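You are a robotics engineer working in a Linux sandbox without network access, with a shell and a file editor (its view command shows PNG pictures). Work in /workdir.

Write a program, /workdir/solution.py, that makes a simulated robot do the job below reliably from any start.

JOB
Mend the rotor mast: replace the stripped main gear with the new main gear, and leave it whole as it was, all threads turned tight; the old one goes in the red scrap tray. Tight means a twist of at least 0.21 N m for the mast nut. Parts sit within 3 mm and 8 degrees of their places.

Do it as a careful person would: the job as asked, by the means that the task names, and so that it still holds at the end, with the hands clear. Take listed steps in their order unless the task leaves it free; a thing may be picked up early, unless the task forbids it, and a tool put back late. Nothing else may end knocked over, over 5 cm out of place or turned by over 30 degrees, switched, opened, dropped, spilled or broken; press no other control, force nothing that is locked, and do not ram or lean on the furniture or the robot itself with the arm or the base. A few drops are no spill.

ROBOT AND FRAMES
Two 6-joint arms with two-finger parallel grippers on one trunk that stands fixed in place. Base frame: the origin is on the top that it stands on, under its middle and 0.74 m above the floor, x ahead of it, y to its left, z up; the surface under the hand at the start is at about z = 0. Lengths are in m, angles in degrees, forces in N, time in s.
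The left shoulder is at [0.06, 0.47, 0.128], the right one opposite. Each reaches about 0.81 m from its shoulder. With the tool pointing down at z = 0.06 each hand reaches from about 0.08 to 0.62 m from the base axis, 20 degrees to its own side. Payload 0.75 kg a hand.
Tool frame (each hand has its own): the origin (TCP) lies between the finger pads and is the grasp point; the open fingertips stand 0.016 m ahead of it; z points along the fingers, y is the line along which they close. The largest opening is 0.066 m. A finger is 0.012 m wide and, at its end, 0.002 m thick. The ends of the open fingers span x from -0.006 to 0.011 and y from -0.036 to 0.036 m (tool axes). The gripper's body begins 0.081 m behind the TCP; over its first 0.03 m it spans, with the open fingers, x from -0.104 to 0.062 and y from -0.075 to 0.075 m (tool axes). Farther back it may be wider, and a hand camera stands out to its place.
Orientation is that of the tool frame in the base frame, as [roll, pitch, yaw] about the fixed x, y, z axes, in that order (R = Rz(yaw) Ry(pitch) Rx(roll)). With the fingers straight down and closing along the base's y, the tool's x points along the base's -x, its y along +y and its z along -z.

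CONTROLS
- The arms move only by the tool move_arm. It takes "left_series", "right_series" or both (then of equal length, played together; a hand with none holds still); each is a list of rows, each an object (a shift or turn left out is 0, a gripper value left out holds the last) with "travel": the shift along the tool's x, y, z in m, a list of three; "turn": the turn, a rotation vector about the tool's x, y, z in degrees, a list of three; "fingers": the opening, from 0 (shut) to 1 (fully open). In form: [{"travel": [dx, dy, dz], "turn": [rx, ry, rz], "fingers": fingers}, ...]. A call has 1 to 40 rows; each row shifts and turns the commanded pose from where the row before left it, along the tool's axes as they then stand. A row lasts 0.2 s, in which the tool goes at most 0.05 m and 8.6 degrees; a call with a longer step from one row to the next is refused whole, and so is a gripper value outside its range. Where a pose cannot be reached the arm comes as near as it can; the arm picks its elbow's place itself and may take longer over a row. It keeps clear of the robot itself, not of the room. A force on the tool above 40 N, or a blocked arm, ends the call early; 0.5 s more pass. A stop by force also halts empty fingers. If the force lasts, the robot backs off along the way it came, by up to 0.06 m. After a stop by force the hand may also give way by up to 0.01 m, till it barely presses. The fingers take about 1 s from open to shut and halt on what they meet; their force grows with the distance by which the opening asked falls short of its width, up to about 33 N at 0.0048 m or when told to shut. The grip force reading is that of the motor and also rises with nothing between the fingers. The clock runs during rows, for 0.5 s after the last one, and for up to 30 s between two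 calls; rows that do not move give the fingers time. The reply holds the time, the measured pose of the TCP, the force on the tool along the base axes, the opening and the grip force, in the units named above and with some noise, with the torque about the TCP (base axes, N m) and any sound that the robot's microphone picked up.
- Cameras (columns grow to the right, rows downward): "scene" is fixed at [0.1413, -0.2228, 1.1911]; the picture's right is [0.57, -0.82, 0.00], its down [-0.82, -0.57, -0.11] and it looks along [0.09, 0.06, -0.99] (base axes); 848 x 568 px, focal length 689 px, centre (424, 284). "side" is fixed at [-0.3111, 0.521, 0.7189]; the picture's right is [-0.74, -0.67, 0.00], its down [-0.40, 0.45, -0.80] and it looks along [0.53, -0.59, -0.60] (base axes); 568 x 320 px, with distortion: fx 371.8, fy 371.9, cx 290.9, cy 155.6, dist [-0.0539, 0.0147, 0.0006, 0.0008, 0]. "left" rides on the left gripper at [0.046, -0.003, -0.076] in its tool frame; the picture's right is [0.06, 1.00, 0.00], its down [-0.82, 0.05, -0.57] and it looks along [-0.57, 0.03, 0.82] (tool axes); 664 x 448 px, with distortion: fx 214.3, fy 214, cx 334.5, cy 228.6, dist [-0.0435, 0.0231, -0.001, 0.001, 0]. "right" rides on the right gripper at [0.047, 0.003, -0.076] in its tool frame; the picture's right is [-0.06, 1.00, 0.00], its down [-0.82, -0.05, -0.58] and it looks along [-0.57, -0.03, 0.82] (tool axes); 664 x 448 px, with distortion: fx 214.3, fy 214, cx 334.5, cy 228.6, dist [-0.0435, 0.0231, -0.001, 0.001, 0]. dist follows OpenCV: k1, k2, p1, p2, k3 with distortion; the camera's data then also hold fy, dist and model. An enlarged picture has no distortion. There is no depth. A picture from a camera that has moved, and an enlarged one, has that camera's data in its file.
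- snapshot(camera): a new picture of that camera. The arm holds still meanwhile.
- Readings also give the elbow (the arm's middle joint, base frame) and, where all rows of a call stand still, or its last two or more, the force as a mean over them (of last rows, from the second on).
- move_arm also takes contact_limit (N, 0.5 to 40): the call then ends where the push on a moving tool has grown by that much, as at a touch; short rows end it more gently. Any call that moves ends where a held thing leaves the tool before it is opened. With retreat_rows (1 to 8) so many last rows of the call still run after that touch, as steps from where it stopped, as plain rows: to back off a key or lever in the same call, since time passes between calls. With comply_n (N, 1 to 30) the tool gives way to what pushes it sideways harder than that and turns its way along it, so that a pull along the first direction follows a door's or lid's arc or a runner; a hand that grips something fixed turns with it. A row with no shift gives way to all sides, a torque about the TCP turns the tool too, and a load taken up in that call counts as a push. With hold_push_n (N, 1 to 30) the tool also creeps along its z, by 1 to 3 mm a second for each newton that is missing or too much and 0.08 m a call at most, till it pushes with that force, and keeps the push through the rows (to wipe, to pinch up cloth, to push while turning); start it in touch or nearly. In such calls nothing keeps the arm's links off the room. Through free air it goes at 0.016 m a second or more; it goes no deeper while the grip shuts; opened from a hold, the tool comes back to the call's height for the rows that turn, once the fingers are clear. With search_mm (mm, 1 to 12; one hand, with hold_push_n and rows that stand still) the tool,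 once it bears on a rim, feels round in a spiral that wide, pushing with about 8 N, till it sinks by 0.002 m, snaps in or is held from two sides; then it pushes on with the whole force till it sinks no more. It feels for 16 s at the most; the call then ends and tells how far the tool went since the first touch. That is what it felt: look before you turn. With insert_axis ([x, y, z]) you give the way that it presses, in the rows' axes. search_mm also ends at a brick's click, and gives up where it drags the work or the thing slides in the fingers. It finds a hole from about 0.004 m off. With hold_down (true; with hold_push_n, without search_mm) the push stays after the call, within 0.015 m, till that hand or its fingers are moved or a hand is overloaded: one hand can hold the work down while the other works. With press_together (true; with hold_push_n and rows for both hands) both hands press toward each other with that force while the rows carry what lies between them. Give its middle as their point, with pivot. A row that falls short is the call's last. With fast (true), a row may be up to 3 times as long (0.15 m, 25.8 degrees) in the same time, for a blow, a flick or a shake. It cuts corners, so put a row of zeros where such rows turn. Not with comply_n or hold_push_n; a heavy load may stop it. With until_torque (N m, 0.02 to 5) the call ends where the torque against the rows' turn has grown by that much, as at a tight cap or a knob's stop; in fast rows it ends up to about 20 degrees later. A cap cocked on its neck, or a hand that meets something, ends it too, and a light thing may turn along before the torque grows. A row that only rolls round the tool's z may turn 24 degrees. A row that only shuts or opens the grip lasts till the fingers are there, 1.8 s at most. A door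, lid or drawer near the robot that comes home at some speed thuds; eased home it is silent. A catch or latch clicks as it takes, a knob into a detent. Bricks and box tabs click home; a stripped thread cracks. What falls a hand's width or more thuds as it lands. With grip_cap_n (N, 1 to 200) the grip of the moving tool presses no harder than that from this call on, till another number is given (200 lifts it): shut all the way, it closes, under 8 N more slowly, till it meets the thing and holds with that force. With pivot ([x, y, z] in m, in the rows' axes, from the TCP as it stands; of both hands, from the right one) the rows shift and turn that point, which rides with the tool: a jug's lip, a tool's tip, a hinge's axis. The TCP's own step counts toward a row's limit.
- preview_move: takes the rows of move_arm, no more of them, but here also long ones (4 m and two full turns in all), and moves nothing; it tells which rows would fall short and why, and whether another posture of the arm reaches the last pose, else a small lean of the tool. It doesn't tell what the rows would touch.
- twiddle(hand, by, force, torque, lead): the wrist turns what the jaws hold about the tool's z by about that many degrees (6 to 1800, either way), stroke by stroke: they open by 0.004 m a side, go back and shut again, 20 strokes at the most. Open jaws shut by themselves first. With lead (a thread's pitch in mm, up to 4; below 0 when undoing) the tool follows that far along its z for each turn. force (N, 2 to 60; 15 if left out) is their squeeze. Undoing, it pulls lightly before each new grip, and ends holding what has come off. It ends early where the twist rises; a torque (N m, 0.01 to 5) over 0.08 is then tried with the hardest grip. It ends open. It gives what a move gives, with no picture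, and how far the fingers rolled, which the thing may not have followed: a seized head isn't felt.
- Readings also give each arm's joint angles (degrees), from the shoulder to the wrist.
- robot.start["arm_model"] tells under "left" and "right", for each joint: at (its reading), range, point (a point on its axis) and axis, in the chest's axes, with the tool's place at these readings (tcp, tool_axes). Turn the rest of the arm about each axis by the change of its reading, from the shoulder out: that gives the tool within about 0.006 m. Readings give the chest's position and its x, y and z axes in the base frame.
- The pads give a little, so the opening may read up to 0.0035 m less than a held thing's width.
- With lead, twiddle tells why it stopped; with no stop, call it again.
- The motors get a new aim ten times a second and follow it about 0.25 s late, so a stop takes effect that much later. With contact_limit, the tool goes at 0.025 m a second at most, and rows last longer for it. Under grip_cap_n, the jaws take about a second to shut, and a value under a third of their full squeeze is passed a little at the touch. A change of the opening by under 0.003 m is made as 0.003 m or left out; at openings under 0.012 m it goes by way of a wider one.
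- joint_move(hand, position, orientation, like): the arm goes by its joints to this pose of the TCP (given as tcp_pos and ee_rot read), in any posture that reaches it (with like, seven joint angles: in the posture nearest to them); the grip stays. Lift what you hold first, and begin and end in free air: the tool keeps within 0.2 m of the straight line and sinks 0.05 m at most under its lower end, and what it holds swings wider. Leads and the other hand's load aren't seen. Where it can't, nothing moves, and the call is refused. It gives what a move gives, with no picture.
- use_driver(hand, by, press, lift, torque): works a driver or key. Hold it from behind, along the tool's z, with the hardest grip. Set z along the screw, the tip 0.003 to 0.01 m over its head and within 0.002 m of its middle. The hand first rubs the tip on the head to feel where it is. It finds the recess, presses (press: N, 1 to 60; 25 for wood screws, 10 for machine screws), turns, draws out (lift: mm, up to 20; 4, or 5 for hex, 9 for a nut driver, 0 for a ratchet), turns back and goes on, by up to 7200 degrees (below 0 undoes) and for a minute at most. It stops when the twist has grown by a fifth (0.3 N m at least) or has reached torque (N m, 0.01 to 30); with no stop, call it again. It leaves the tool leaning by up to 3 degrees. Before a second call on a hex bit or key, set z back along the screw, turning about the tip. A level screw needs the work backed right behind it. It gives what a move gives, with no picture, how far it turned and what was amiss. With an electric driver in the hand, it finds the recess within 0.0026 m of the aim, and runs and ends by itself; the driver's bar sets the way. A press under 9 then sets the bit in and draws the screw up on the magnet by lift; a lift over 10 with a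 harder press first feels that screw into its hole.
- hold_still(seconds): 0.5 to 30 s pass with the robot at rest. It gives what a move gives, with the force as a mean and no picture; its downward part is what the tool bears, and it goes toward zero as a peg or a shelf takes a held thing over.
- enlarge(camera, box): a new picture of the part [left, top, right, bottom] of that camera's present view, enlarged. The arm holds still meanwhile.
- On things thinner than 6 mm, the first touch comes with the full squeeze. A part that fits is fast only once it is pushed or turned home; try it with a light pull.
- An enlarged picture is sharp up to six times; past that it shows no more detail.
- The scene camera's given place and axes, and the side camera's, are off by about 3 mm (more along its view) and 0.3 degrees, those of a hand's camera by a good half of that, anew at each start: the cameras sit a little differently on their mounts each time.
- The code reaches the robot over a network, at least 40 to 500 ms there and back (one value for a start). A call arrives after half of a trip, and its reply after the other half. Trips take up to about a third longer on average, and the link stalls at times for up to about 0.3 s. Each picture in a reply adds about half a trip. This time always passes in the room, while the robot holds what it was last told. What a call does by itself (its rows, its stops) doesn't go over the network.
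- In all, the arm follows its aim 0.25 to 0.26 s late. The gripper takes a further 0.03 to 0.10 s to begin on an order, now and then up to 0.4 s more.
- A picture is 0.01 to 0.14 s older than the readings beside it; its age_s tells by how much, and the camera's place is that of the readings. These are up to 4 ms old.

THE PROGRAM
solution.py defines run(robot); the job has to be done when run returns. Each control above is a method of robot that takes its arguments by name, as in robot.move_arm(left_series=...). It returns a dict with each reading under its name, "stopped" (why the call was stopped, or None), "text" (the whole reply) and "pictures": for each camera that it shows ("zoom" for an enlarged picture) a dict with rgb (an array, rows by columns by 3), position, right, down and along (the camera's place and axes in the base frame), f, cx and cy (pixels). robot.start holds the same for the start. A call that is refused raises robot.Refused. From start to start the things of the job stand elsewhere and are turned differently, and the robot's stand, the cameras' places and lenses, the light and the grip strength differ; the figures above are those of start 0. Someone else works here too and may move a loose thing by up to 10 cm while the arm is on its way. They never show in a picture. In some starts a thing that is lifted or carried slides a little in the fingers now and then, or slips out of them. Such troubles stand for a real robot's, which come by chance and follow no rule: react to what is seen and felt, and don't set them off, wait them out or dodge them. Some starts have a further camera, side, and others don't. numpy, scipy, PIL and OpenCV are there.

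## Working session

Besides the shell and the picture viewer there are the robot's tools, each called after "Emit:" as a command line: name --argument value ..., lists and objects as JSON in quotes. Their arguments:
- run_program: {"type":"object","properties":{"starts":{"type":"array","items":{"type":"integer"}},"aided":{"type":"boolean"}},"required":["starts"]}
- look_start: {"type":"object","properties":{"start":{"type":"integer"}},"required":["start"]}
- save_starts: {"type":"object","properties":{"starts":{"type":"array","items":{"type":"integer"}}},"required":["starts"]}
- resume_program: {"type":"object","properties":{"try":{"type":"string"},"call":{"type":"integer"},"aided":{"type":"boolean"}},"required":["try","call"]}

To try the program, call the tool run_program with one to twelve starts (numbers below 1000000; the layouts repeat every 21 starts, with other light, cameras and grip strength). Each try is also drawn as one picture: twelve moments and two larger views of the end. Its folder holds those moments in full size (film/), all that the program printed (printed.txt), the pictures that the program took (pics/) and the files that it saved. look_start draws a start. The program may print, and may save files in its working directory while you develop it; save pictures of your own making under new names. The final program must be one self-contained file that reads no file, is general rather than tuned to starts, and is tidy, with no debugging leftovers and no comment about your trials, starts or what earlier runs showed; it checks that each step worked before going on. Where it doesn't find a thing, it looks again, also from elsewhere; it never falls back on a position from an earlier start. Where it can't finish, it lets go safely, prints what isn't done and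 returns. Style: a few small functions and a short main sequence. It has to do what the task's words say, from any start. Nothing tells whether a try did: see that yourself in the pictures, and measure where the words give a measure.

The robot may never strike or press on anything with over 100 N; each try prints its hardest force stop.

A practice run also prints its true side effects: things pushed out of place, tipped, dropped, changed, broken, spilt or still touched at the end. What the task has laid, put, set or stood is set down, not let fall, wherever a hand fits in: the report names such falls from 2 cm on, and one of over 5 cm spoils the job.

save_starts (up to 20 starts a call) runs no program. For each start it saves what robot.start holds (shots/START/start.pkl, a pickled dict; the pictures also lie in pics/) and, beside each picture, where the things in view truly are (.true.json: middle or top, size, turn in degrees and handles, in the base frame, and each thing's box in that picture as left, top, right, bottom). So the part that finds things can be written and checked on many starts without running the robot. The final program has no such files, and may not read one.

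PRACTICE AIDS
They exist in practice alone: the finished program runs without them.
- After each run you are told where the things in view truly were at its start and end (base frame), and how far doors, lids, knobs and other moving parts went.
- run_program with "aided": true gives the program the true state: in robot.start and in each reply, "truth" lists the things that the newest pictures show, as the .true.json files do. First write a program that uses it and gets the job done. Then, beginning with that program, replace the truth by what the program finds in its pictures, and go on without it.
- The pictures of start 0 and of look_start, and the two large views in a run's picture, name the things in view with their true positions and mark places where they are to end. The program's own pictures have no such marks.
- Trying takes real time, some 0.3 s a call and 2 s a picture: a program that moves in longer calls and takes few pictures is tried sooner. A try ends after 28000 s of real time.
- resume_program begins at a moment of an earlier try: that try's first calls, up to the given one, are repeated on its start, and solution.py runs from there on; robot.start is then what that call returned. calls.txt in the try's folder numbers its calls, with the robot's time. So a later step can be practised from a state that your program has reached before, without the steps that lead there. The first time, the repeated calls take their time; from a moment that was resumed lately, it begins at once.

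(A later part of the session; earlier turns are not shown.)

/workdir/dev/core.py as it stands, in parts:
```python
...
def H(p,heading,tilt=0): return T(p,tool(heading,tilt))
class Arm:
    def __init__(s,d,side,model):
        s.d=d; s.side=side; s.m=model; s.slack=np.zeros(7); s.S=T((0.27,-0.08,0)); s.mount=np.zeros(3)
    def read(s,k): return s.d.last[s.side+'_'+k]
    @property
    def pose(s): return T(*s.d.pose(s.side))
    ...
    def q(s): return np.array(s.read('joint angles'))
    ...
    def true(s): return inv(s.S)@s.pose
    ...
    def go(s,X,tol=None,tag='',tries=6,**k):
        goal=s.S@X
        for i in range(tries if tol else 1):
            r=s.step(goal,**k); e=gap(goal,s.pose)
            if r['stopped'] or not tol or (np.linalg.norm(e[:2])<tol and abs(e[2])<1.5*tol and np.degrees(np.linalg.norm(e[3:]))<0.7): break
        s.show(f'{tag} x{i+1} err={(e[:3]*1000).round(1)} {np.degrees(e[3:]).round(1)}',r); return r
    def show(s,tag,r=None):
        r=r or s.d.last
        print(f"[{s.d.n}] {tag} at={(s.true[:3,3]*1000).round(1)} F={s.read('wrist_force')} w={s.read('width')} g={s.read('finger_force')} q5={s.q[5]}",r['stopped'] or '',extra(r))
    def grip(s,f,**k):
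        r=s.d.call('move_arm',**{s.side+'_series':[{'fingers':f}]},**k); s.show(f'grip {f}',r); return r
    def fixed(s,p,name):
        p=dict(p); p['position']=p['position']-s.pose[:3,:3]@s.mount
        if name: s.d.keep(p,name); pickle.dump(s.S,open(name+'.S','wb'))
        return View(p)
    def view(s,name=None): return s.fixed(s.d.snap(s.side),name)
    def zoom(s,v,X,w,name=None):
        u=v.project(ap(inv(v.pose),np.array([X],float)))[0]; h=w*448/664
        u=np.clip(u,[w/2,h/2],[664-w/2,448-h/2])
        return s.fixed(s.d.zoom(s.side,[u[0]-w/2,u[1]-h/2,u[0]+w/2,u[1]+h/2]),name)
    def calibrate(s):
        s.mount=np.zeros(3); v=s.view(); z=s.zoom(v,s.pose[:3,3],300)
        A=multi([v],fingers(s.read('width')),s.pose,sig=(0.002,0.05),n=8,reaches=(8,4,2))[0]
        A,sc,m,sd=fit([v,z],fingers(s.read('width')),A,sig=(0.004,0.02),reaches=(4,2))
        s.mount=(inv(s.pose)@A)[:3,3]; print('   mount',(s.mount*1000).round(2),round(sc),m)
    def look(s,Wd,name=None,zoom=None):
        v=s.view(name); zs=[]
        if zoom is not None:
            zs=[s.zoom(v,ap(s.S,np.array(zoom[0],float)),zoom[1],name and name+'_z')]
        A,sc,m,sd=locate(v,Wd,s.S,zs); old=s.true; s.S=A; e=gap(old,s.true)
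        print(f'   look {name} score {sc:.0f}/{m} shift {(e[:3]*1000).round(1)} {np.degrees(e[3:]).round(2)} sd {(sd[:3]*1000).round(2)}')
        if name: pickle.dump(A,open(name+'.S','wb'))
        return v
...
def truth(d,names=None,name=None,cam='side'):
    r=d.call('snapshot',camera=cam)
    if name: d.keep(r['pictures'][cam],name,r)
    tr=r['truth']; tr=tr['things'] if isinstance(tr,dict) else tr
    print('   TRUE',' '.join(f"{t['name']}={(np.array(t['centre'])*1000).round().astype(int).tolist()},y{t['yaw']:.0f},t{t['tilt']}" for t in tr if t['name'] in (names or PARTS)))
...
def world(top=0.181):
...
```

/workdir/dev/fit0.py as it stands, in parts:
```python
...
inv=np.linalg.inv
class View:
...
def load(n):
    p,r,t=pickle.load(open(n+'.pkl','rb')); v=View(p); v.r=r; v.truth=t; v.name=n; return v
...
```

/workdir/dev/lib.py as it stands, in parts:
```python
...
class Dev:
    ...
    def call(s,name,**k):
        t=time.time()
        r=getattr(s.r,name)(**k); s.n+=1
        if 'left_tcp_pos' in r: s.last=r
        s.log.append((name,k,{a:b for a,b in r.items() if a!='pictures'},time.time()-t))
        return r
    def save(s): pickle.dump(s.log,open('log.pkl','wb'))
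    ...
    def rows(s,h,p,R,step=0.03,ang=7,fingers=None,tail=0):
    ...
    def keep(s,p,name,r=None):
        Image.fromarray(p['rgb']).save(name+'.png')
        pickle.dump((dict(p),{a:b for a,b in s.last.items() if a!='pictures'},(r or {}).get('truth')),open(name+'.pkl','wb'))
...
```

```bash
cd /workdir; cat dev/lib.py dev/fit0.py dev/fit1.py; cat solution.py; cat dev/mont.py
```

```text
import numpy as np, pickle, time
from scipy.spatial.transform import Rotation as Rot
from PIL import Image
np.set_printoptions(precision=4,suppress=True,linewidth=200)
def tool(heading,tilt=0):
    # z leans forward along heading, -x (bracket) forward/up
    return (Rot.from_euler('z',heading,degrees=True)*Rot.from_euler('y',-tilt,degrees=True)).as_matrix()@np.diag([-1.,1,-1])
def rv(R): return Rot.from_matrix(R).as_rotvec(degrees=True)
def Rv(v): return Rot.from_rotvec(v,degrees=True).as_matrix()
class Dev:
    def __init__(s,robot):
        s.r=robot; s.last=robot.start; s.log=[]; s.n=0
        s.cmd={h:s.pose(h) for h in('left','right')} if 'left_tcp_pos' in s.last else {}
    def pose(s,h):
        return np.array(s.last[h+'_tcp_pos']),Rot.from_euler('xyz',s.last[h+'_ee_rot'],degrees=True).as_matrix()
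    def call(s,name,**k):
        t=time.time()
        r=getattr(s.r,name)(**k); s.n+=1
        if 'left_tcp_pos' in r: s.last=r
        s.log.append((name,k,{a:b for a,b in r.items() if a!='pictures'},time.time()-t))
        return r
    def save(s): pickle.dump(s.log,open('log.pkl','wb'))
    def show(s,h,tag=''):
        p,R=s.pose(h); c,C=s.cmd[h]; r=s.last
        print(f"[{s.n}] {tag} t={r['t']} p={p} err={np.round((p-c)*1000,1)} rot={np.round(rv(R@C.T),1)} F={r[h+'_wrist_force']} M={r[h+'_moment']} w={r[h+'_width']} g={r[h+'_finger_force']} stop={r['stopped']}")
    def rows(s,h,p,R,step=0.03,ang=7,fingers=None,tail=0):
        c,C=s.cmd[h]; p=np.array(p,float)
        w=rv(C.T@R); n=max(1,int(np.ceil(max(np.linalg.norm(p-c)/step,np.linalg.norm(w)/ang))))
        rows=[]
        for i in range(n):
            Ci=C@Rv(w*i/n)
            rows.append({'travel':(Ci.T@(p-c)/n).tolist(),'turn':(w/n).tolist()})
        if fingers is not None: rows[0]['fingers']=fingers
        rows+=[{'travel':[0,0,0]}]*tail
        s.cmd[h]=(p,R)
        return rows
    def go(s,h,p,R=None,step=0.03,fingers=None,tail=0,tag='',**k):
        if R is None: R=s.cmd[h][1]
        rows=s.rows(h,p,R,step,fingers=fingers,tail=tail)
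        for i in range(0,len(rows),40):
            r=s.call('move_arm',**{h+'_series':rows[i:i+40]},**k)
            if r['stopped']: break
        s.show(h,tag); return r
    def zoom(s,cam,box,name=None):
        r=s.call('enlarge',camera=cam,box=[int(b) for b in box]); p=r['pictures']['zoom']
        if name: s.keep(p,name,r)
        return p
    def snap(s,cam,name=None):
        r=s.call('snapshot',camera=cam); p=r['pictures'][cam]
        if name: s.keep(p,name,r)
        return p
    def keep(s,p,name,r=None):
        Image.fromarray(p['rgb']).save(name+'.png')
        pickle.dump((dict(p),{a:b for a,b in s.last.items() if a!='pictures'},(r or {}).get('truth')),open(name+'.pkl','wb'))
def proj(p,X):
    d=np.atleast_2d(X)-p['position']
    x,y,z=d@p['right'],d@p['down'],d@p['along']
    return np.c_[p['cx']+p['f']*x/z,p['cy']+p['f']*y/z]
def fk(m,q,chest=np.array([0,0,0.128])):
    R=np.eye(3); t=np.zeros(3); ax=[];pt=[]
    for a,p,q0,qi in zip(m['axis'],m['point'],m['at'],q):
        a=np.array(a);p=np.array(p)
        ax.append(R@a); pt.append(R@p+t+chest)
        if not a.any(): continue
        Q=Rv(a/np.linalg.norm(a)*(qi-q0))
        t=t+R@(p-Q@p); R=R@Q
    P=R@np.array(m['tcp'])+t+chest
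    J=np.array([np.r_[np.cross(a,P-p),a] for a,p in zip(ax,pt)]).T
    return P,R@np.array(m['tool_axes']).T,J
from lib import *
import cv2
from scipy.ndimage import map_coordinates, gaussian_filter
from scipy.optimize import least_squares
def T(p=(0,0,0),R=None):
    A=np.eye(4); A[:3,3]=p
    if R is not None: A[:3,:3]=R
    return A
def ap(A,X): return X@A[:3,:3].T+A[:3,3]
inv=np.linalg.inv
class View:
    def __init__(s,p):
        s.p=p; s.rgb=p['rgb']
        R=np.c_[p['right'],p['down'],p['along']]; U,_,V=np.linalg.svd(R)
        s.pose=T(p['position'],U@V)
        s.img=gaussian_filter(p["rgb"].astype(np.float32),(0.8,0.8,0))
        s.f=p['f']; s.h,s.w=s.rgb.shape[:2]
    def project(s,X):
        p=s.p; z=np.maximum(X[:,2],1e-3); x,y=X[:,0]/z,X[:,1]/z
        if 'dist' in p:
            k1,k2,p1,p2,k3=p['dist']; r=x*x+y*y; g=1+k1*r+k2*r*r+k3*r**3
            x,y=x*g+2*p1*x*y+p2*(r+2*x*x),y*g+p1*(r+2*y*y)+2*p2*x*y
        return np.c_[p['cx']+p['f']*x,p['cy']+p.get('fy',p['f'])*y]-0.5
def load(n):
    p,r,t=pickle.load(open(n+'.pkl','rb')); v=View(p); v.r=r; v.truth=t; v.name=n; return v
def seg(a,b,n):
    a,b=np.array(a,float),np.array(b,float); u=((np.arange(n)+.5)/n)[:,None]
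    return np.c_[a+u*(b-a),np.tile((b-a)/np.linalg.norm(b-a),(n,1))]
def ring(r,z,n=48,c=(0,0)):
    a=np.arange(n)*2*np.pi/n
    return np.c_[c[0]+r*np.cos(a),c[1]+r*np.sin(a),np.full(n,z),-np.sin(a),np.cos(a),0*a]
def rect(x0,x1,y0,y1,z,d):
    P=[(x0,y0,z),(x1,y0,z),(x1,y1,z),(x0,y1,z)]
    return np.vstack([seg(P[i],P[(i+1)%4],max(2,int(np.linalg.norm(np.subtract(P[i],P[(i+1)%4]))/d))) for i in range(4)])
def draw(v,A,E,sc=2,col=(255,0,255),im=None):
    if im is None: im=cv2.resize(v.rgb,None,fx=sc,fy=sc,interpolation=cv2.INTER_CUBIC)
    X=ap(A,E[:,:3]); uv=v.project(X[X[:,2]>0.01])
    for u in uv:
        if abs(u).max()<3000: cv2.circle(im,tuple(int(x) for x in np.round(((u+.5)*sc-.5)*16)),12,col,-1,cv2.LINE_AA,4)
    return im
from fit0 import *
from scipy.ndimage import gaussian_filter1d
def twist(x):
    return T(x[:3],Rot.from_rotvec(x[3:]).as_matrix())
class Shape:
    """cyl: (r,z0,z1); box: (lo,hi); edges: dict name->array"""
    def __init__(s,edges,cyls=(),boxes=(),sides=None):
        s.edges=edges; s.cyls=list(cyls); s.boxes=list(boxes); s.sides=s.cyls if sides is None else sides
    def outline(s,eye):
        E=dict(s.edges)
        d=np.hypot(*eye[:2]); a0=np.arctan2(eye[1],eye[0])
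        for i,(r,z0,z1) in enumerate(s.sides):
            if d>r*1.2:
                L=[]
                for sg in(-1,1):
                    a=a0+sg*np.arccos(r/d); x,y=r*np.cos(a),r*np.sin(a)
                    L.append(seg((x,y,z0),(x,y,z1),max(2,int((z1-z0)/0.002))))
                E[f'side{i}']=np.vstack(L)
        return E
    def hides(s,eye,P,gap=3e-4):
        D=P-eye; hid=np.zeros(len(P),bool)
        D=np.where(abs(D)<1e-9,1e-9,D)
        for r,z0,z1 in s.cyls:
            a=(D[:,:2]**2).sum(1); b=D[:,:2]@eye[:2]; c=eye[:2]@eye[:2]-(r-gap)**2
            q=np.sqrt(np.maximum(b*b-a*c,0))
            tz=np.sort(np.c_[(z0+gap-eye[2])/D[:,2],(z1-gap-eye[2])/D[:,2]],1)
            hid|=np.maximum(np.maximum((-b-q)/a,tz[:,0]),0)<np.minimum(np.minimum((-b+q)/a,tz[:,1]),1)
        for lo,hi in s.boxes:
            t=np.sort(np.stack([(np.add(lo,gap)-eye)/D,(np.subtract(hi,gap)-eye)/D]),0)
            hid|=np.maximum(t[0].max(1),0)<np.minimum(t[1].min(1),1)
        return hid
def samples(v,shape,A,others=(),only=None):
    """A: part pose in read frame."""
    eye=(inv(A)@v.pose)[:3,3]
    O=shape.outline(eye)
    if only: O={k:e for k,e in O.items() if k in only}
    E=np.vstack(list(O.values())); N=np.concatenate([[k]*len(e) for k,e in O.items()])
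    ok=~shape.hides(eye,E[:,:3])
    for sh,B in others:
        ok&=~sh.hides((inv(B)@v.pose)[:3,3],ap(inv(B)@A,E[:,:3]))
    X=ap(inv(v.pose)@A,E[:,:3]); uv=v.project(X)
    ok&=(X[:,2]>0.02)&(np.hypot(X[:,0],X[:,1])<2.2*X[:,2])&(uv>2).all(1)&(uv<[v.w-3,v.h-3]).all(1)
    return E[ok],N[ok]
def match(v,E,N,A,reach):
    C=inv(v.pose)@A
    uv=v.project(ap(C,E[:,:3])); t=v.project(ap(C,E[:,:3]+1e-4*E[:,3:]))-uv
    t/=np.linalg.norm(t,axis=1)[:,None]+1e-12; n=np.c_[-t[:,1],t[:,0]]
    s=np.arange(-reach-2,reach+2.01,0.5)
    prof=0
    for k in(-1.5,0,1.5):
        Q=(uv+k*t)[:,None]+s[None,:,None]*n[:,None]
        prof=prof+cv2.remap(v.img,Q[...,0].astype('f'),Q[...,1].astype('f'),cv2.INTER_LINEAR,borderMode=cv2.BORDER_REPLICATE)/3
    G=np.gradient(prof,axis=1)*2
    g=np.linalg.norm(G,axis=2)
    m=np.char.startswith(N,'mat')
    g[m]=np.maximum(0,G[m,:,0]-G[m,:,2])*2
    peak=np.zeros_like(g,bool); peak[:,1:-1]=(g[:,1:-1]>=g[:,:-2])&(g[:,1:-1]>g[:,2:])&(g[:,1:-1]>4)
    sc=np.where(peak&(abs(s)<=reach),np.sqrt(np.minimum(g,40))*np.exp(-(s/reach)**2),0)
    i=sc.argmax(1).clip(1,len(s)-2); r=np.arange(len(E)); ok=sc.max(1)>0
    a,b,c=g[r,i-1],g[r,i],g[r,i+1]
    d=s[i]+0.25*(a-c)/np.minimum(a-2*b+c,-1e-6)*ok
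    return uv,n,d,ok*np.minimum(b/12,1)
def fit(views,shape,A0,sig=(0.01,5),reaches=(12,6,3,2),others=(),only=None,A=None,pivot=(0,0,0)):
    S=np.r_[np.broadcast_to(sig[0],3),np.radians(np.broadcast_to(sig[1],3))]
    A=A0.copy() if A is None else A; Pv=T(pivot)
    for reach in reaches:
        EN=[samples(v,shape,A,others,only) for v in views]
        for it in range(3):
            Js=[];ds=[];ws=[]
            for v,(E,N) in zip(views,EN):
                if len(E)==0: continue
                uv,n,d,w=match(v,E,N,A,reach)
                C=inv(v.pose)@A
                Js.append(np.stack([((v.project(ap(C@Pv@twist(e*1e-5)@inv(Pv),E[:,:3]))-uv)*n).sum(1)/1e-5 for e in np.eye(6)],1)); ds.append(d); ws.append(w)
            J,d,w=np.vstack(Js),np.concatenate(ds),np.concatenate(ws)
            Dl=inv(Pv)@inv(A0)@A@Pv; x0=np.r_[Dl[:3,3],Rot.from_matrix(Dl[:3,:3]).as_rotvec()]
            x=np.zeros(6)
            for c in (reach/2,reach/3,reach/4,reach/4):
                W=w/(1+((d-J@x)/c)**2)**2/max(c,1)**2
                H=J.T@(J*W[:,None])+np.diag(1/S**2)
                x=np.linalg.solve(H,J.T@(W*d)-x0/S**2)
            A=A@Pv@twist(x)@inv(Pv)
    res=d-J@x
    score=(w*np.exp(-(res/1.0)**2)).sum()
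    return A,score,len(d),np.sqrt(np.diag(inv(H)))
def report(v,shape,A,others=(),reach=4):
    E,N=samples(v,shape,A,others); uv,n,d,w=match(v,E,N,A,reach)
    z=ap(inv(v.pose)@A,E[:,:3])[:,2]
    return {k:(int((N==k).sum()),round(float(np.median((d*z/v.f*1000)[(N==k)&(w>0)])),2)) for k in np.unique(N) if ((N==k)&(w>0)).sum()>3}
def mont(ims,n,out='b.png'):
    w=max(i.shape[1] for i in ims);h=max(i.shape[0] for i in ims)
    W=Image.new('RGB',(w*n,h*((len(ims)+n-1)//n)))
    for k,i in enumerate(ims): W.paste(Image.fromarray(i),(w*(k%n),h*(k//n)))
    W.save(out)
def boxe(lo,hi,d):
    return rect(lo[0],hi[0],lo[1],hi[1],hi[2],d)
def world(mi=0.006,cz=0.019,cw=0.008,cg=0.001,bz=0.022,stack=True):
    cl=[((-.05-cg-cw,-.048,.01),(-.05-cg,.048,cz)),((.05+cg,-.048,.01),(.05+cg+cw,.048,cz)),((-.04,-.06-cg-cw,.01),(.04,-.06-cg,cz)),((-.04,.06+cg,.01),(.04,.06+cg+cw,cz))]
    E={'mat':rect(-0.075+mi,0.185-mi,-0.36+mi,0.36-mi,0.010,0.006)}
    for i,c in enumerate(cl): E[f'cleat{i}']=boxe(*c,0.003)
    cy=[]
    if stack:
        cy=[(0.056,.046,.056),(0.016,.056,.074),(0.015,.074,.102),(0.024,.102,.113),(0.018,.113,.121),(.0095,.121,.138),(.016,.138,.167),(.016,.167,.181)]
        E['nut']=ring(0.016,0.181)
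    return Shape(E,cy,cl+[((-.05,-.06,.01),(.05,.06,bz))]+([((-.011,-.077,.142),(.011,.077,.162))] if stack else []),sides=cy[1:] if stack else [])
def multi(views,shape,A0,sig=(0.006,2.5),n=12,reaches=(10,6,3,2),others=(),pivot=(0,0,0),A=None):
    rng=np.random.default_rng(0); best=None; Pv=T(pivot)
    S=np.r_[np.broadcast_to(sig[0],3),np.radians(np.broadcast_to(sig[1],3))]
    A=A0 if A is None else A
    for k in range(n):
        B=A@Pv@twist(rng.normal(size=6)*S*(k>0))@inv(Pv)
        try: r=fit(views,shape,A0,sig=(np.multiply(sig[0],2),np.multiply(sig[1],2)),reaches=reaches,others=others,pivot=pivot,A=B)
        except ValueError: continue
        if best is None or r[1]>best[1]: best=r
    return best
def locate(v,Wd,S0,zooms=()):
    pv=(inv(S0)@v.pose)[:3,3]
    best=None
    for rs in((40,20,10),(20,10),(10,)):
        A=fit([v],Wd,S0,reaches=rs,only=['mat'],pivot=pv)[0]
        r=multi([v],Wd,S0,A=A,pivot=pv,n=8,sig=(0.005,1))
        if best is None or r[1]>best[1]: best=r
    A=best[0]
    return fit([v]+list(zooms),Wd,A,sig=(0.02,10),reaches=(6,3,2,2),pivot=pv)
def bundle(groups,build,par,free,iters=6,reach=3,prior=0.003):
    """groups: list of [views,A,kw]"""
    par=dict(par)
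    for it in range(iters):
        rowsJ=[];rowsd=[];rowsw=[]; n=len(free)+6*len(groups)
        for gi,(views,A,kw) in enumerate(groups):
            sh=build(par,**kw); alt=[build({**par,k:par[k]+1e-7},**kw) for k in free]
            for v in views:
                eye=(inv(A)@v.pose)[:3,3]
                cat=lambda s:np.vstack(list(s.outline(eye).values()))
                Ea=cat(sh); E,N=samples(v,sh,A)
                idx=[np.flatnonzero((Ea==e).all(1))[0] for e in E]
                if len(E)==0: continue
                uv,nn,d,w=match(v,E,N,A,reach); C=inv(v.pose)@A
                J=np.zeros((len(E),n))
                for j,s2 in enumerate(alt):
                    E2=cat(s2)
                    if len(E2)==len(Ea): J[:,j]=((v.project(ap(C,E2[idx,:3]))-uv)*nn).sum(1)/1e-7
                for j,e in enumerate(np.eye(6)): J[:,len(free)+6*gi+j]=((v.project(ap(C@twist(e*1e-6),E[:,:3]))-uv)*nn).sum(1)/1e-6
                rowsJ.append(J);rowsd.append(d);rowsw.append(w)
        J,d,w=np.vstack(rowsJ),np.concatenate(rowsd),np.concatenate(rowsw); x=np.zeros(n)
        for c in (reach,reach/2,reach/3):
            W=w/(1+((d-J@x)/c)**2)**2
            H=J.T@(J*W[:,None])+np.eye(n)/prior**2*np.r_[np.ones(len(free)),np.full(n-len(free),0.01)]
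            x=np.linalg.solve(H,J.T@(W*d))
        for j,k in enumerate(free): par[k]+=x[j]
        for gi,g in enumerate(groups): g[1]=g[1]@twist(x[len(free)+6*gi:][:6])
    sd=np.sqrt(np.diag(inv(H)))
    print(' '.join(f'{k}={par[k]*1000:.2f}±{sd[j]*1000:.2f}' for j,k in enumerate(free)),'rms',np.sqrt((W*(d-J@x)**2).sum()/W.sum()).round(2))
    return par
import sys; sys.path.insert(0,'/workdir/dev')
from core import *
def run(robot):
    d=Dev(robot); R=Arm(d,'right',robot.start['arm_model']['right']); L=Arm(d,'left',robot.start['arm_model']['left'])
    try:
        L.go(H((0.03,0.38,0.30),-40)); L.go(H((0.08,0.24,0.17),-108,35)); L.calibrate()
        W=world()
        L.look(W,'l',((0,0,.1),200))
        R.go(H((0,0,0.26),90)); R.calibrate(); R.look(W,'a',((0,0,.1),200))
        R.go(H((0,0,0.215),90),0.001); R.look(W,'b',((0,0,.15),200))
        R.go(H((0,0,0.1865),90),0.001)
        p=L.view('obs')
        obs=lambda n:L.zoom(p,ap(L.S,np.array([0,0,.18])),112,n)
        R.grip(0,grip_cap_n=200); obs('o1'); R.look(W,'d',((0,0,.17),200))
        for i,by in enumerate([-360,-1080,-720,-720]):
            r=d.call('twiddle',hand='right',by=by,force=25,torque=0.6,lead=-1.25); R.show('twiddle',r)
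            truth(d,['mast nut','rotor head','mast stand']); obs(f'o{i+2}')
            if R.read('finger_force')>3: break
    finally: d.save()
import sys
from PIL import Image
out=sys.argv[1]; n=int(sys.argv[2]); sc=float(sys.argv[3]); fs=sys.argv[4:]
ims=[Image.open(f).convert('RGB') for f in fs]
ims=[i.resize((int(i.width*sc),int(i.height*sc)),Image.LANCZOS) for i in ims]
w=max(i.width for i in ims);h=max(i.height for i in ims)
W=Image.new('RGB',(w*n,h*((len(ims)+n-1)//n)))
for k,i in enumerate(ims): W.paste(i,(w*(k%n),h*(k//n)))
W.save(out)
```

View /workdir/start0/pics/000_scene.png

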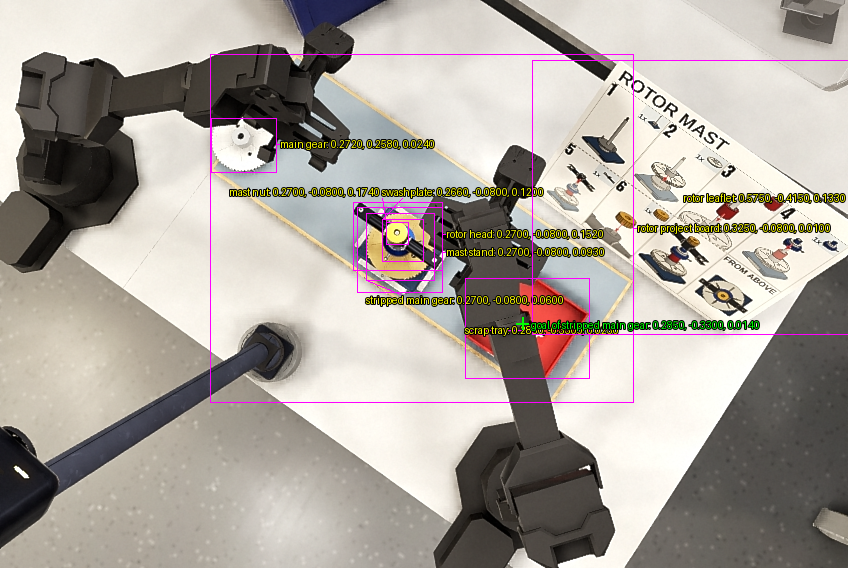

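```bash
cd /workdir; ls runs runs/005_start1 runs/009_start1; cat runs/009_start1/printed.txt; cat runs/009_start1/calls.txt
```

```text
runs:
002_start0
003_start0
004_start1
005_start1
006_start1
006_start4
007_start1
008_start1
009_start1

runs/005_start1:
a.pkl
a.png
a_z170.pkl
a_z170.png
a_z30.pkl
a_z30.png
b.pkl
b.png
b_z170.pkl
b_z170.png
b_z30.pkl
b_z30.png
c.pkl
c.png
c_z30.pkl
c_z30.png
calls.txt
d.pkl
d.png
d_z150.pkl
d_z150.png
d_z30.pkl
d_z30.png
e.pkl
e.png
e_z150.pkl
e_z150.png
e_z30.pkl
e_z30.png
e_z90.pkl
e_z90.png
f.pkl
f.png
f_z150.pkl
f_z150.png
f_z30.pkl
f_z30.png
f_z90.pkl
f_z90.png
film
film.png
g.pkl
g.png
g_z.pkl
g_z.png
h.pkl
h.png
h_z.pkl
h_z.png
i.pkl
i.png
i_z.pkl
i_z.png
j.pkl
j.png
j_z.pkl
j_z.png
k.pkl
k.png
k_z150.pkl
k_z150.png
k_z30.pkl
k_z30.png
la.pkl
la.png
la_z.pkl
la_z.png
lb.pkl
lb.png
lb_z.pkl
lb_z.png
log.pkl
pics
printed.txt
s.pkl
s.png
s_g.pkl
s_g.png
s_z.pkl
s_z.png
side.pkl
side.png
solution.py

runs/009_start1:
a.S
a.pkl
a.png
a_z.S
a_z.pkl
a_z.png
b.S
b.pkl
b.png
b_z.S
b_z.pkl
b_z.png
calls.txt
d.S
d.pkl
d.png
d_z.S
d_z.pkl
d_z.png
film
film.png
l.S
l.pkl
l.png
l_z.S
l_z.pkl
l_z.png
log.pkl
o1.S
o1.pkl
o1.png
o2.S
o2.pkl
o2.png
o3.S
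o3.pkl
o3.png
o4.S
o4.pkl
o4.png
o5.S
o5.pkl
o5.png
obs.S
obs.pkl
obs.png
pics
printed.txt
solution.py
[1]  x1 err=[-0.4 -1.4 -2.3] [ 0.9 -0.1  0.2] at=[ 29.6 378.6 297.7] F=[1.6, -1.0, 3.5] w=0.0661 g=0.0 q5=102.7  
[2]  x1 err=[ 1.6  2.7 -3.5] [ 0.5  0.3 -0.2] at=[ 81.6 242.7 166.5] F=[-3.8, 4.3, -1.5] w=0.0661 g=0.1 q5=69.0  
   mount [0.14 2.08 0.48] 114 160
   look l score 489/842 shift [ 0.7 -2.9  7.4] [-1.64  2.39  3.99] sd [0.29 0.39 0.25]
[7]  x1 err=[-0.4 -1.  -3.6] [-0.7  0.  -0.3] at=[ -0.4  -1.  256.4] F=[-3.4, -7.9, -4.8] w=0.0661 g=0.1 q5=102.5  
   mount [-1.99 -0.03  3.73] 130 160
   look a score 572/712 shift [-0.8  3.7 -0.7] [-1.35 -1.89  2.74] sd [0.11 0.14 0.17]
[13]  x2 err=[-0.5 -0.3 -0.4] [-0.   0.1 -0.2] at=[ -0.5  -0.3 214.6] F=[5.5, 7.4, 3.5] w=0.0661 g=0.1 q5=92.5  
   look b score 486/609 shift [-1.2  1.1 -0.6] [ 0.02 -0.13  0.37] sd [0.07 0.12 0.13]
[17]  x2 err=[-0.6 -0.1  0.8] [ 0.2 -0.2 -0.1] at=[ -0.6  -0.1 187.3] F=[0.1, 1.1, 0.6] w=0.0661 g=0.1 q5=87.1  
[19] grip 0 at=[  0.4  -0.8 186.8] F=[1.8, 2.5, 4.0] w=0.0304 g=31.2 q5=87.1  
   look d score 351/577 shift [-0.7  0.4  0.2] [-0.11  0.05  0.23] sd [0.09 0.12 0.11]
[23] twiddle at=[ -0.6   0.6 193.8] F=[-0.1, -0.8, -0.1] w=0.0661 g=0.0 q5=88.4  fingers rolled: -198.0 | strokes: 4
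   TRUE rotor head=[270, -81, 153],y-90,t0 mast nut=[270, -81, 175],y106,t0 mast stand=[270, -81, 93],y-90,t0
[26] twiddle at=[ -1.4   1.4 200.4] F=[-1.3, -1.1, -0.9] w=0.007 g=0.0 q5=89.7 the grip shut on nothing fingers rolled: -340.0 | strokes: 3 | stopped: the grip shut on nothing
   TRUE rotor head=[270, -81, 153],y-90,t0 mast nut=[270, -81, 176],y94,t0 mast stand=[270, -81, 93],y-90,t0
[29] twiddle at=[ -0.9   1.8 200.2] F=[0.5, 0.0, 0.5] w=0.0 g=0.0 q5=89.5 the jaws are shut, and hold nothing fingers rolled: 0.0 | strokes: 0 | stopped: the jaws are shut, and hold nothing
   TRUE rotor head=[270, -81, 153],y-90,t0 mast nut=[270, -81, 176],y94,t0 mast stand=[270, -81, 93],y-90,t0
[32] twiddle at=[ -0.9   1.8 200.2] F=[0.7, 0.9, 1.0] w=0.0 g=0.1 q5=89.5 the jaws are shut, and hold nothing fingers rolled: 0.0 | strokes: 0 | stopped: the jaws are shut, and hold nothing
   TRUE rotor head=[270, -81, 153],y-90,t0 mast nut=[270, -81, 176],y94,t0 mast stand=[270, -81, 93],y-90,t0
1 2.2 s move_arm
2 5.8 s move_arm
3 6.1 s snapshot
4 6.7 s enlarge
5 7.4 s snapshot
6 8.2 s enlarge
7 13.7 s move_arm
8 14.1 s snapshot
9 14.6 s enlarge
10 15.4 s snapshot
11 16.2 s enlarge
12 19.1 s move_arm
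13 20.1 s move_arm
14 20.5 s snapshot
15 21.2 s enlarge
16 24.3 s move_arm
17 25.3 s move_arm
18 25.8 s snapshot
19 27.9 s move_arm
20 28.3 s enlarge
21 29.1 s snapshot
22 29.8 s enlarge
23 93.5 s twiddle
24 94.0 s snapshot
25 94.5 s enlarge
26 166.2 s twiddle
27 166.6 s snapshot
28 167.2 s enlarge
29 169.9 s twiddle
30 170.3 s snapshot
31 170.8 s enlarge
32 173.6 s twiddle
33 173.9 s snapshot
34 174.4 s enlarge
```

```bash
cd /workdir/runs/005_start1; python ../../dev/mont.py ../../dev/b.png 3 0.9 e.png e_z150.png e_z90.png e_z30.png k_z150.png k_z30.png
```

```text
(no output)
```

View /workdir/dev/b.png

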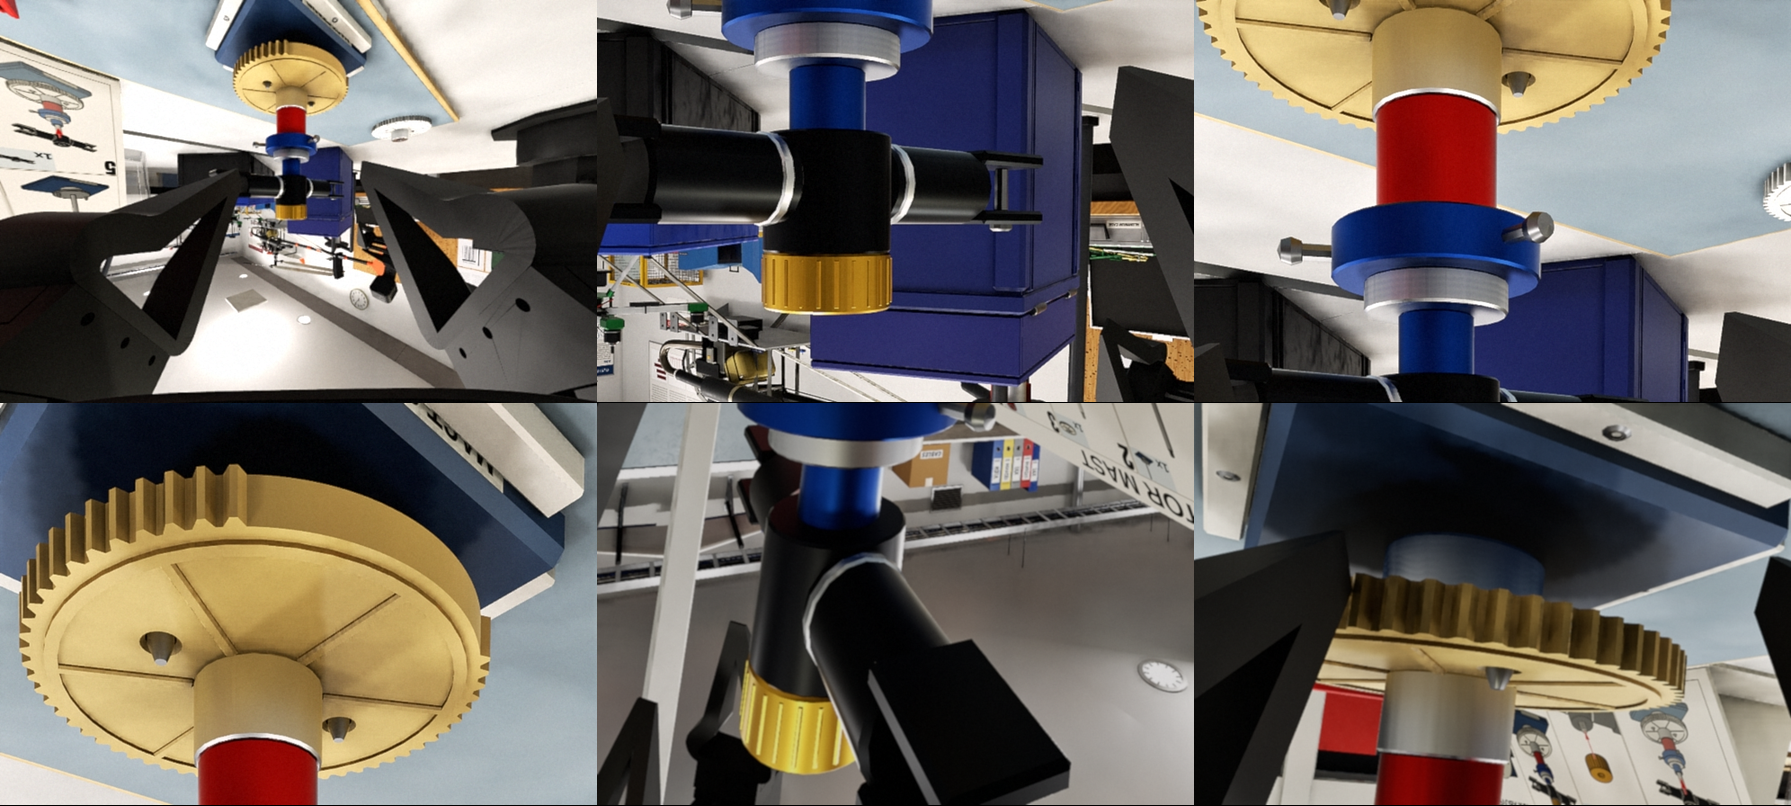

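```bash
cd /workdir/dev; python - <<'E'
from fit0 import *
for a,b in[('a','a_z170'),('e','e_z30')]:
    v=load('../runs/005_start1/'+a); z=load('../runs/005_start1/'+b)
    print((inv(v.pose)@z.pose).round(4), {k:z.p[k] for k in z.p if k!='rgb'}, {k:v.p[k] for k in v.p if k!='rgb'})
import pickle
s=pickle.load(open('../shots/1/start.pkl','rb'))
print(s.keys()); print(s['arm_model']['right'])
for k,p in s['pictures'].items(): print(k,{a:b for a,b in p.items() if a!='rgb'})
E
```

```text
[[ 1.      0.0012  0.0008 -0.    ]
 [-0.0012  1.      0.0006  0.0001]
 [-0.0008 -0.0006  1.      0.0001]
 [ 0.      0.      0.      1.    ]] {'position': array([ 0.244 , -0.1229,  0.3358]), 'right': array([-0.853 ,  0.5219, -0.0046]), 'down': array([0.4257, 0.7007, 0.5725]), 'along': array([ 0.302 ,  0.4864, -0.8199]), 'f': 695.8, 'cx': 330.9, 'cy': 455.2, 'age_s': 0.023} {'position': array([ 0.2439, -0.123 ,  0.3358]), 'right': array([-0.8522,  0.5231, -0.0046]), 'down': array([0.4269, 0.7004, 0.572 ]), 'along': array([ 0.3025,  0.4856, -0.8202]), 'f': 214.3, 'cx': 334.5, 'cy': 228.6, 'fy': 214.0, 'dist': array([-0.0435,  0.0231, -0.001 ,  0.001 ,  0.    ]), 'model': 'radial', 'age_s': 0.045}
[[ 1.      0.0016  0.0017  0.    ]
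 [-0.0016  1.     -0.0007 -0.0005]
 [-0.0017  0.0007  1.     -0.0001]
 [ 0.      0.      0.      1.    ]] {'position': array([ 0.1199, -0.2065,  0.1582]), 'right': array([-0.6128,  0.7882,  0.056 ]), 'down': array([ 0.0233, -0.0528,  0.9984]), 'along': array([0.7898, 0.6131, 0.0141]), 'f': 860.7, 'cx': 330.9, 'cy': 817.6, 'age_s': 0.022} {'position': array([ 0.12  , -0.2065,  0.1587]), 'right': array([-0.6114,  0.7892,  0.0576]), 'down': array([ 0.0237, -0.0545,  0.9983]), 'along': array([0.7909, 0.6117, 0.0147]), 'f': 214.3, 'cx': 334.5, 'cy': 228.6, 'fy': 214.0, 'dist': array([-0.0435,  0.0231, -0.001 ,  0.001 ,  0.    ]), 'model': 'radial', 'age_s': 0.021}
dict_keys(['stopped', 'text', 't', 'left_tcp_pos', 'left_ee_rot', 'left_wrist_force', 'left_moment', 'left_width', 'left_finger_force', 'left_joint angles', 'left_elbow', 'right_tcp_pos', 'right_ee_rot', 'right_wrist_force', 'right_moment', 'right_width', 'right_finger_force', 'right_joint angles', 'right_elbow', 'chest position', 'chest axes', 'pictures', 'arm_model'])
{'at': [37.26, -5.12, 0.0, 79.86, 0.07, 105.82, 37.14], 'range': [[-175.0, 175.0], [-104.0, 70.0], [0.0, 0.0], [2.0, 178.0], [-175.0, 175.0], [-105.0, 126.0], [-175.0, 175.0]], 'point': [[0.06, -0.47, -0.048], [0.06, -0.47, 0.0], [0.06, -0.47, 0.0], [0.0859, -0.4503, 0.3042], [0.2395, -0.3335, 0.3568], [0.3163, -0.2751, 0.3831], [0.3154, -0.2756, 0.2783]], 'axis': [[0.0, 0.0, 1.0], [-0.6054, 0.7959, 0.0], [0.0, 0.0, 0.0], [-0.6054, 0.7959, 0.0], [0.7679, 0.5841, 0.2631], [-0.6057, 0.7957, 0.0012], [-0.0086, -0.005, -1.0]], 'slides': [False, False, False, False, False, False, False], 'tcp': [0.3146, -0.2761, 0.1833], 'tool_axes': [[-1.0, -0.0015, 0.0078], [-0.0016, 1.0, -0.005], [-0.0078, -0.005, -1.0]]}
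scene {'position': array([-0.0218, -0.3763,  1.1801]), 'right': array([ 0.5856, -0.8106,  0.    ]), 'down': array([-0.764 , -0.5519, -0.3343]), 'along': array([ 0.271 ,  0.1958, -0.9425]), 'f': 756.8, 'cx': 424.0, 'cy': 284.0, 'age_s': 0.092}
right {'position': array([ 0.2683, -0.2745,  0.3874]), 'right': array([ 0.0589,  0.9983, -0.0045]), 'down': array([ 0.8214, -0.046 ,  0.5684]), 'along': array([ 0.5673, -0.0372, -0.8226]), 'f': 214.3, 'cx': 334.5, 'cy': 228.6, 'fy': 214.0, 'dist': array([-0.0435,  0.0231, -0.001 ,  0.001 ,  0.    ]), 'model': 'radial', 'age_s': 0.023}
left {'position': array([0.3515, 0.4684, 0.3816]), 'right': array([-0.0578,  0.9983, -0.0002]), 'down': array([0.8232, 0.0478, 0.5657]), 'along': array([ 0.5648,  0.0326, -0.8245]), 'f': 214.3, 'cx': 334.5, 'cy': 228.6, 'fy': 214.0, 'dist': array([-0.0435,  0.0231, -0.001 ,  0.001 ,  0.    ]), 'model': 'radial', 'age_s': 0.025}
side {'position': array([-0.1038,  0.5514,  1.0028]), 'right': array([-0.898 , -0.4399,  0.    ]), 'down': array([-0.3473,  0.709 , -0.6137]), 'along': array([ 0.27  , -0.5512, -0.7895]), 'f': 390.8, 'cx': 290.9, 'cy': 155.6, 'fy': 391.0, 'dist': array([-0.0539,  0.0147,  0.0006,  0.0008,  0.    ]), 'model': 'radial', 'age_s': 0.105}
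```

```bash
cd /workdir/dev; python - <<'E'
s=open('core.py').read()
old=s[s.index("    def fixed(s,p,name):"):s.index("    def view(s,name=None)")]
new='''    def fixed(s,p,name):
        if s.C is None: s.C=inv(s.pose)@View(p).pose
        p=dict(p); A=s.pose@s.C; p['position']=A[:3,3]; p['right'],p['down'],p['along']=A[:3,:3].T
        if name: s.d.keep(p,name); pickle.dump(s.S,open(name+'.S','wb'))
        return View(p)
    def roll(s,deg,fingers=None,**k):
        n=int(np.ceil(abs(deg)/23.5)); rows=[{'turn':[0,0,deg/n]} for i in range(n)]
        if fingers is not None: rows[0]['fingers']=fingers
        r=s.d.call('move_arm',**{s.side+'_series':rows},**k); s.show(f'roll {deg:.0f}',r); return r
    def state(s,name): pickle.dump((s.S,s.C,s.slack),open(name+'.st','wb'))
    def restore(s,name): s.S,s.C,s.slack=pickle.load(open('/workdir/runs/'+name+'.st','rb'))
'''
s=s.replace(old,new).replace("s.mount=np.zeros(3)\n    def read","s.C=None\n    def read")
s=s.replace("s.mount=np.zeros(3); v=s.view()","v=s.view()")
s=s.replace("s.mount=(inv(s.pose)@A)[:3,3]; print('   mount',(s.mount*1000).round(2),round(sc),m)","mount=(inv(s.pose)@A)[:3,3]; s.C=T(-mount)@s.C; print('   mount',(mount*1000).round(2),round(sc),m,(s.C[:3,3]*1000).round(1))")
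s=s.replace("g={s.read('finger_force')} q5={s.q[5]}","g={s.read('finger_force')} Mz={s.read('moment')[2]} q5,6={s.q[5:]}")
open('core.py','w').write(s)
E
cat > /workdir/solution.py <<'E'
import sys; sys.path.insert(0,'/workdir/dev')
from core import *
def run(robot):
    d=Dev(robot); R=Arm(d,'right',robot.start['arm_model']['right']); L=Arm(d,'left',robot.start['arm_model']['left'])
    try:
        L.go(H((0.03,0.38,0.30),-40)); L.go(H((0.08,0.24,0.17),-108,35)); L.calibrate()
        W=world()
        L.look(W,'l',((0,0,.1),200))
        R.go(H((0,0,0.26),90)); R.calibrate(); R.look(W,'a',((0,0,.1),200))
        R.go(H((0,0,0.215),90),0.001); R.look(W,'b',((0,0,.15),200))
        R.go(H((0,0,0.1865),90),0.001); R.look(W,'c',((0,0,.17),200))
        p=L.view('obs'); L.state('L'); R.state('R')
        obs=lambda n:L.zoom(p,ap(L.S,np.array([0,0,.18])),112,n)
        z=0.1865
        for i in range(7):
            R.roll(165-R.q[6],fingers=0.7)
            X=R.true.copy(); hd=np.degrees(np.arctan2(-X[1,0],-X[0,0]))
            R.go(H((0,0,z),hd),0.001)
            R.grip(0,grip_cap_n=200 if i==0 else 15)
            R.roll(-165-R.q[6]); z+=0.00115
            truth(d,['mast nut','rotor head','mast stand']); obs(f'o{i}')
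            R.grip(0.7)
    finally: d.save()
E
```

```text
(no output)
```

Emit:
run_program --starts '[1]' --aided true

```text
start 1: the program ran to its end; ended at 131 s after 80 calls; force stops 0; side effects: none; picture: runs/010_start1/film.png
truly, at the start (base frame, m): main gear middle [0.284, 0.22, 0.024], turned 128.0 degrees; bearing block middle [0.27, -0.08, 0.088], turned -90.0 degrees; swashplate middle [0.266, -0.08, 0.12], turned -90.0 degrees; rotor head middle [0.27, -0.08, 0.152], turned -90.0 degrees; mast nut middle [0.27, -0.08, 0.174], turned -90.0 degrees; stripped main gear middle [0.27, -0.08, 0.06], turned -90.0 degrees; red scrap tray inside top [0.285, -0.33, 0.014], turned -90.0 degrees; blue tool box lid middle [0.623, 0.355, 0.27], turned to -0.0 degrees (shut 0.0, open 100.0); scrap tray middle [0.285, -0.33, 0.023], turned -90.0 degrees; blue tool box middle [0.631, 0.352, 0.115], turned 65.0 degrees; mast stand middle [0.27, -0.08, 0.093], turned -90.0 degrees; rotor project board middle [0.325, -0.08, 0.01], turned -90.0 degrees; rotor leaflet middle [0.568, -0.426, 0.133], turned -90.0 degrees
truly, at the end (base frame, m): main gear middle [0.284, 0.22, 0.024], turned 128.0 degrees; bearing block middle [0.27, -0.08, 0.088], turned -90.0 degrees; swashplate middle [0.266, -0.08, 0.12], turned -90.0 degrees; rotor head middle [0.27, -0.08, 0.153], turned -90.0 degrees; mast nut middle [0.27, -0.08, 0.181], turned 59.0 degrees; stripped main gear middle [0.27, -0.08, 0.06], turned -90.0 degrees; red scrap tray inside top [0.285, -0.33, 0.014], turned -90.0 degrees; mast stand middle [0.27, -0.08, 0.093], turned -90.0 degrees; rotor project board middle [0.325, -0.08, 0.01], turned -90.0 degrees; scrap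 tray middle [0.285, -0.33, 0.023], turned -90.0 degrees; blue tool box middle [0.631, 0.352, 0.115], turned 65.0 degrees; blue tool box lid middle [0.623, 0.355, 0.27], turned to -0.0 degrees (shut 0.0, open 100.0)
truly, parts that move: blue tool box lid turns from 0 (shut) to 100 (open) degrees: -0 at the start, -0 to -0 on the way, -0 at the end
51]  x4 err=[ 0.5  0.4 -0.6] [-0.  -0.1 -0. ] at=[  0.5   0.4 189.4] F=[2.7, 4.8, 2.8] w=0.0463 g=0.1 Mz=-0.01 q5,6=[ 87.7 164.3]  
[52] grip 0 at=[ -0.3   0.  188.9] F=[0.1, 0.1, -0.3] w=0.0304 g=14.8 Mz=-0.01 q5,6=[ 87.7 164.3]  
[53] roll -329 at=[ -0.7   0.1 189.9] F=[3.7, 5.2, 6.3] w=0.0304 g=14.0 Mz=-0.04 q5,6=[  87.7 -164.2]  
   TRUE rotor head=[270, -80, 153],y-90,t0 mast nut=[270, -80, 178],y149,t0 mast stand=[270, -80, 93],y-90,t0
[56] grip 0.7 at=[ -0.5  -0.2 189.7] F=[2.1, 4.5, 1.4] w=0.0464 g=0.0 Mz=-0.01 q5,6=[  87.6 -164.6]  
[57] roll 330 at=[  0.5  -0.8 189.2] F=[2.9, 3.7, 2.1] w=0.0464 g=0.0 Mz=0.0 q5,6=[ 87.5 164. ]  
[58]  x1 err=[-0.6 -0.8  1.4] [-0.2  0.1 -0.5] at=[ -0.6  -0.8 192.5] F=[-3.8, -7.0, -3.3] w=0.0464 g=0.0 Mz=-0.01 q5,6=[ 88.4 164.7]  
[59] grip 0 at=[ -0.5  -0.7 192.9] F=[-2.6, -7.3, -0.5] w=0.0304 g=13.7 Mz=0.02 q5,6=[ 88.5 164.7]  
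[60] roll -330 at=[ -0.9   0.1 193.6] F=[-1.2, -3.5, 9.1] w=0.0302 g=14.2 Mz=-0.08 q5,6=[  88.9 -164.2]  
   TRUE rotor head=[270, -80, 153],y-90,t0 mast nut=[270, -80, 180],y120,t0 mast stand=[270, -80, 93],y-90,t0
[63] grip 0.7 at=[ -0.7   0.6 193.6] F=[-1.1, -2.8, 0.6] w=0.0463 g=0.1 Mz=-0.01 q5,6=[  88.8 -164.7]  
[64] roll 330 at=[ -0.5   2.6 193.5] F=[1.2, 1.4, 2.0] w=0.0463 g=0.0 Mz=0.04 q5,6=[ 88.3 164.1]  
[67]  x3 err=[ 0.4 -0.5 -0.7] [-0.3  0.1  0.1] at=[  0.4  -0.5 191.6] F=[-1.0, -0.8, -3.6] w=0.0463 g=0.0 Mz=-0.01 q5,6=[ 88.4 163.8]  
[68] grip 0 at=[ -0.6   0.3 193.8] F=[1.5, 3.0, -2.4] w=0.0306 g=14.5 Mz=0.01 q5,6=[ 88.3 163.7]  
[69] roll -329 at=[ -0.4   0.4 194.8] F=[-0.8, 0.8, -1.2] w=0.0304 g=14.6 Mz=-0.05 q5,6=[  88.3 -164.1]  
   TRUE rotor head=[270, -80, 153],y-90,t0 mast nut=[270, -80, 181],y89,t0 mast stand=[270, -80, 93],y-90,t0
[72] grip 0.7 at=[ -0.3   0.3 195.1] F=[1.4, 3.3, -0.8] w=0.0464 g=0.1 Mz=-0.03 q5,6=[  88.3 -164.9]  
[73] roll 330 at=[  0.3  -0.7 196.4] F=[1.1, 2.2, -0.8] w=0.0464 g=0.1 Mz=0.02 q5,6=[ 88.4 164. ]  
[75]  x2 err=[-0.3  0.3 -0.7] [-0.1  0.   0.1] at=[ -0.3   0.2 192.7] F=[0.6, 1.0, 2.7] w=0.0464 g=0.1 Mz=0.0 q5,6=[ 88.3 164.1]  
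[76] grip 0 at=[ -0.4   0.3 192.3] F=[0.1, 0.7, 6.7] w=0.0304 g=15.1 Mz=0.01 q5,6=[ 88.3 164. ]  
[77] roll -329 at=[ -0.7   0.7 192.3] F=[2.8, 2.8, 8.1] w=0.0304 g=15.0 Mz=-0.05 q5,6=[  88.2 -164.2]  
   TRUE rotor head=[270, -80, 153],y-90,t0 mast nut=[270, -79, 181],y59,t0 mast stand=[270, -80, 93],y-90,t0
[80] grip 0.7 at=[ -1.    0.3 192.1] F=[-0.4, -0.2, 1.0] w=0.0464 g=0.1 Mz=0.01 q5,6=[  88.2 -164.9]
```

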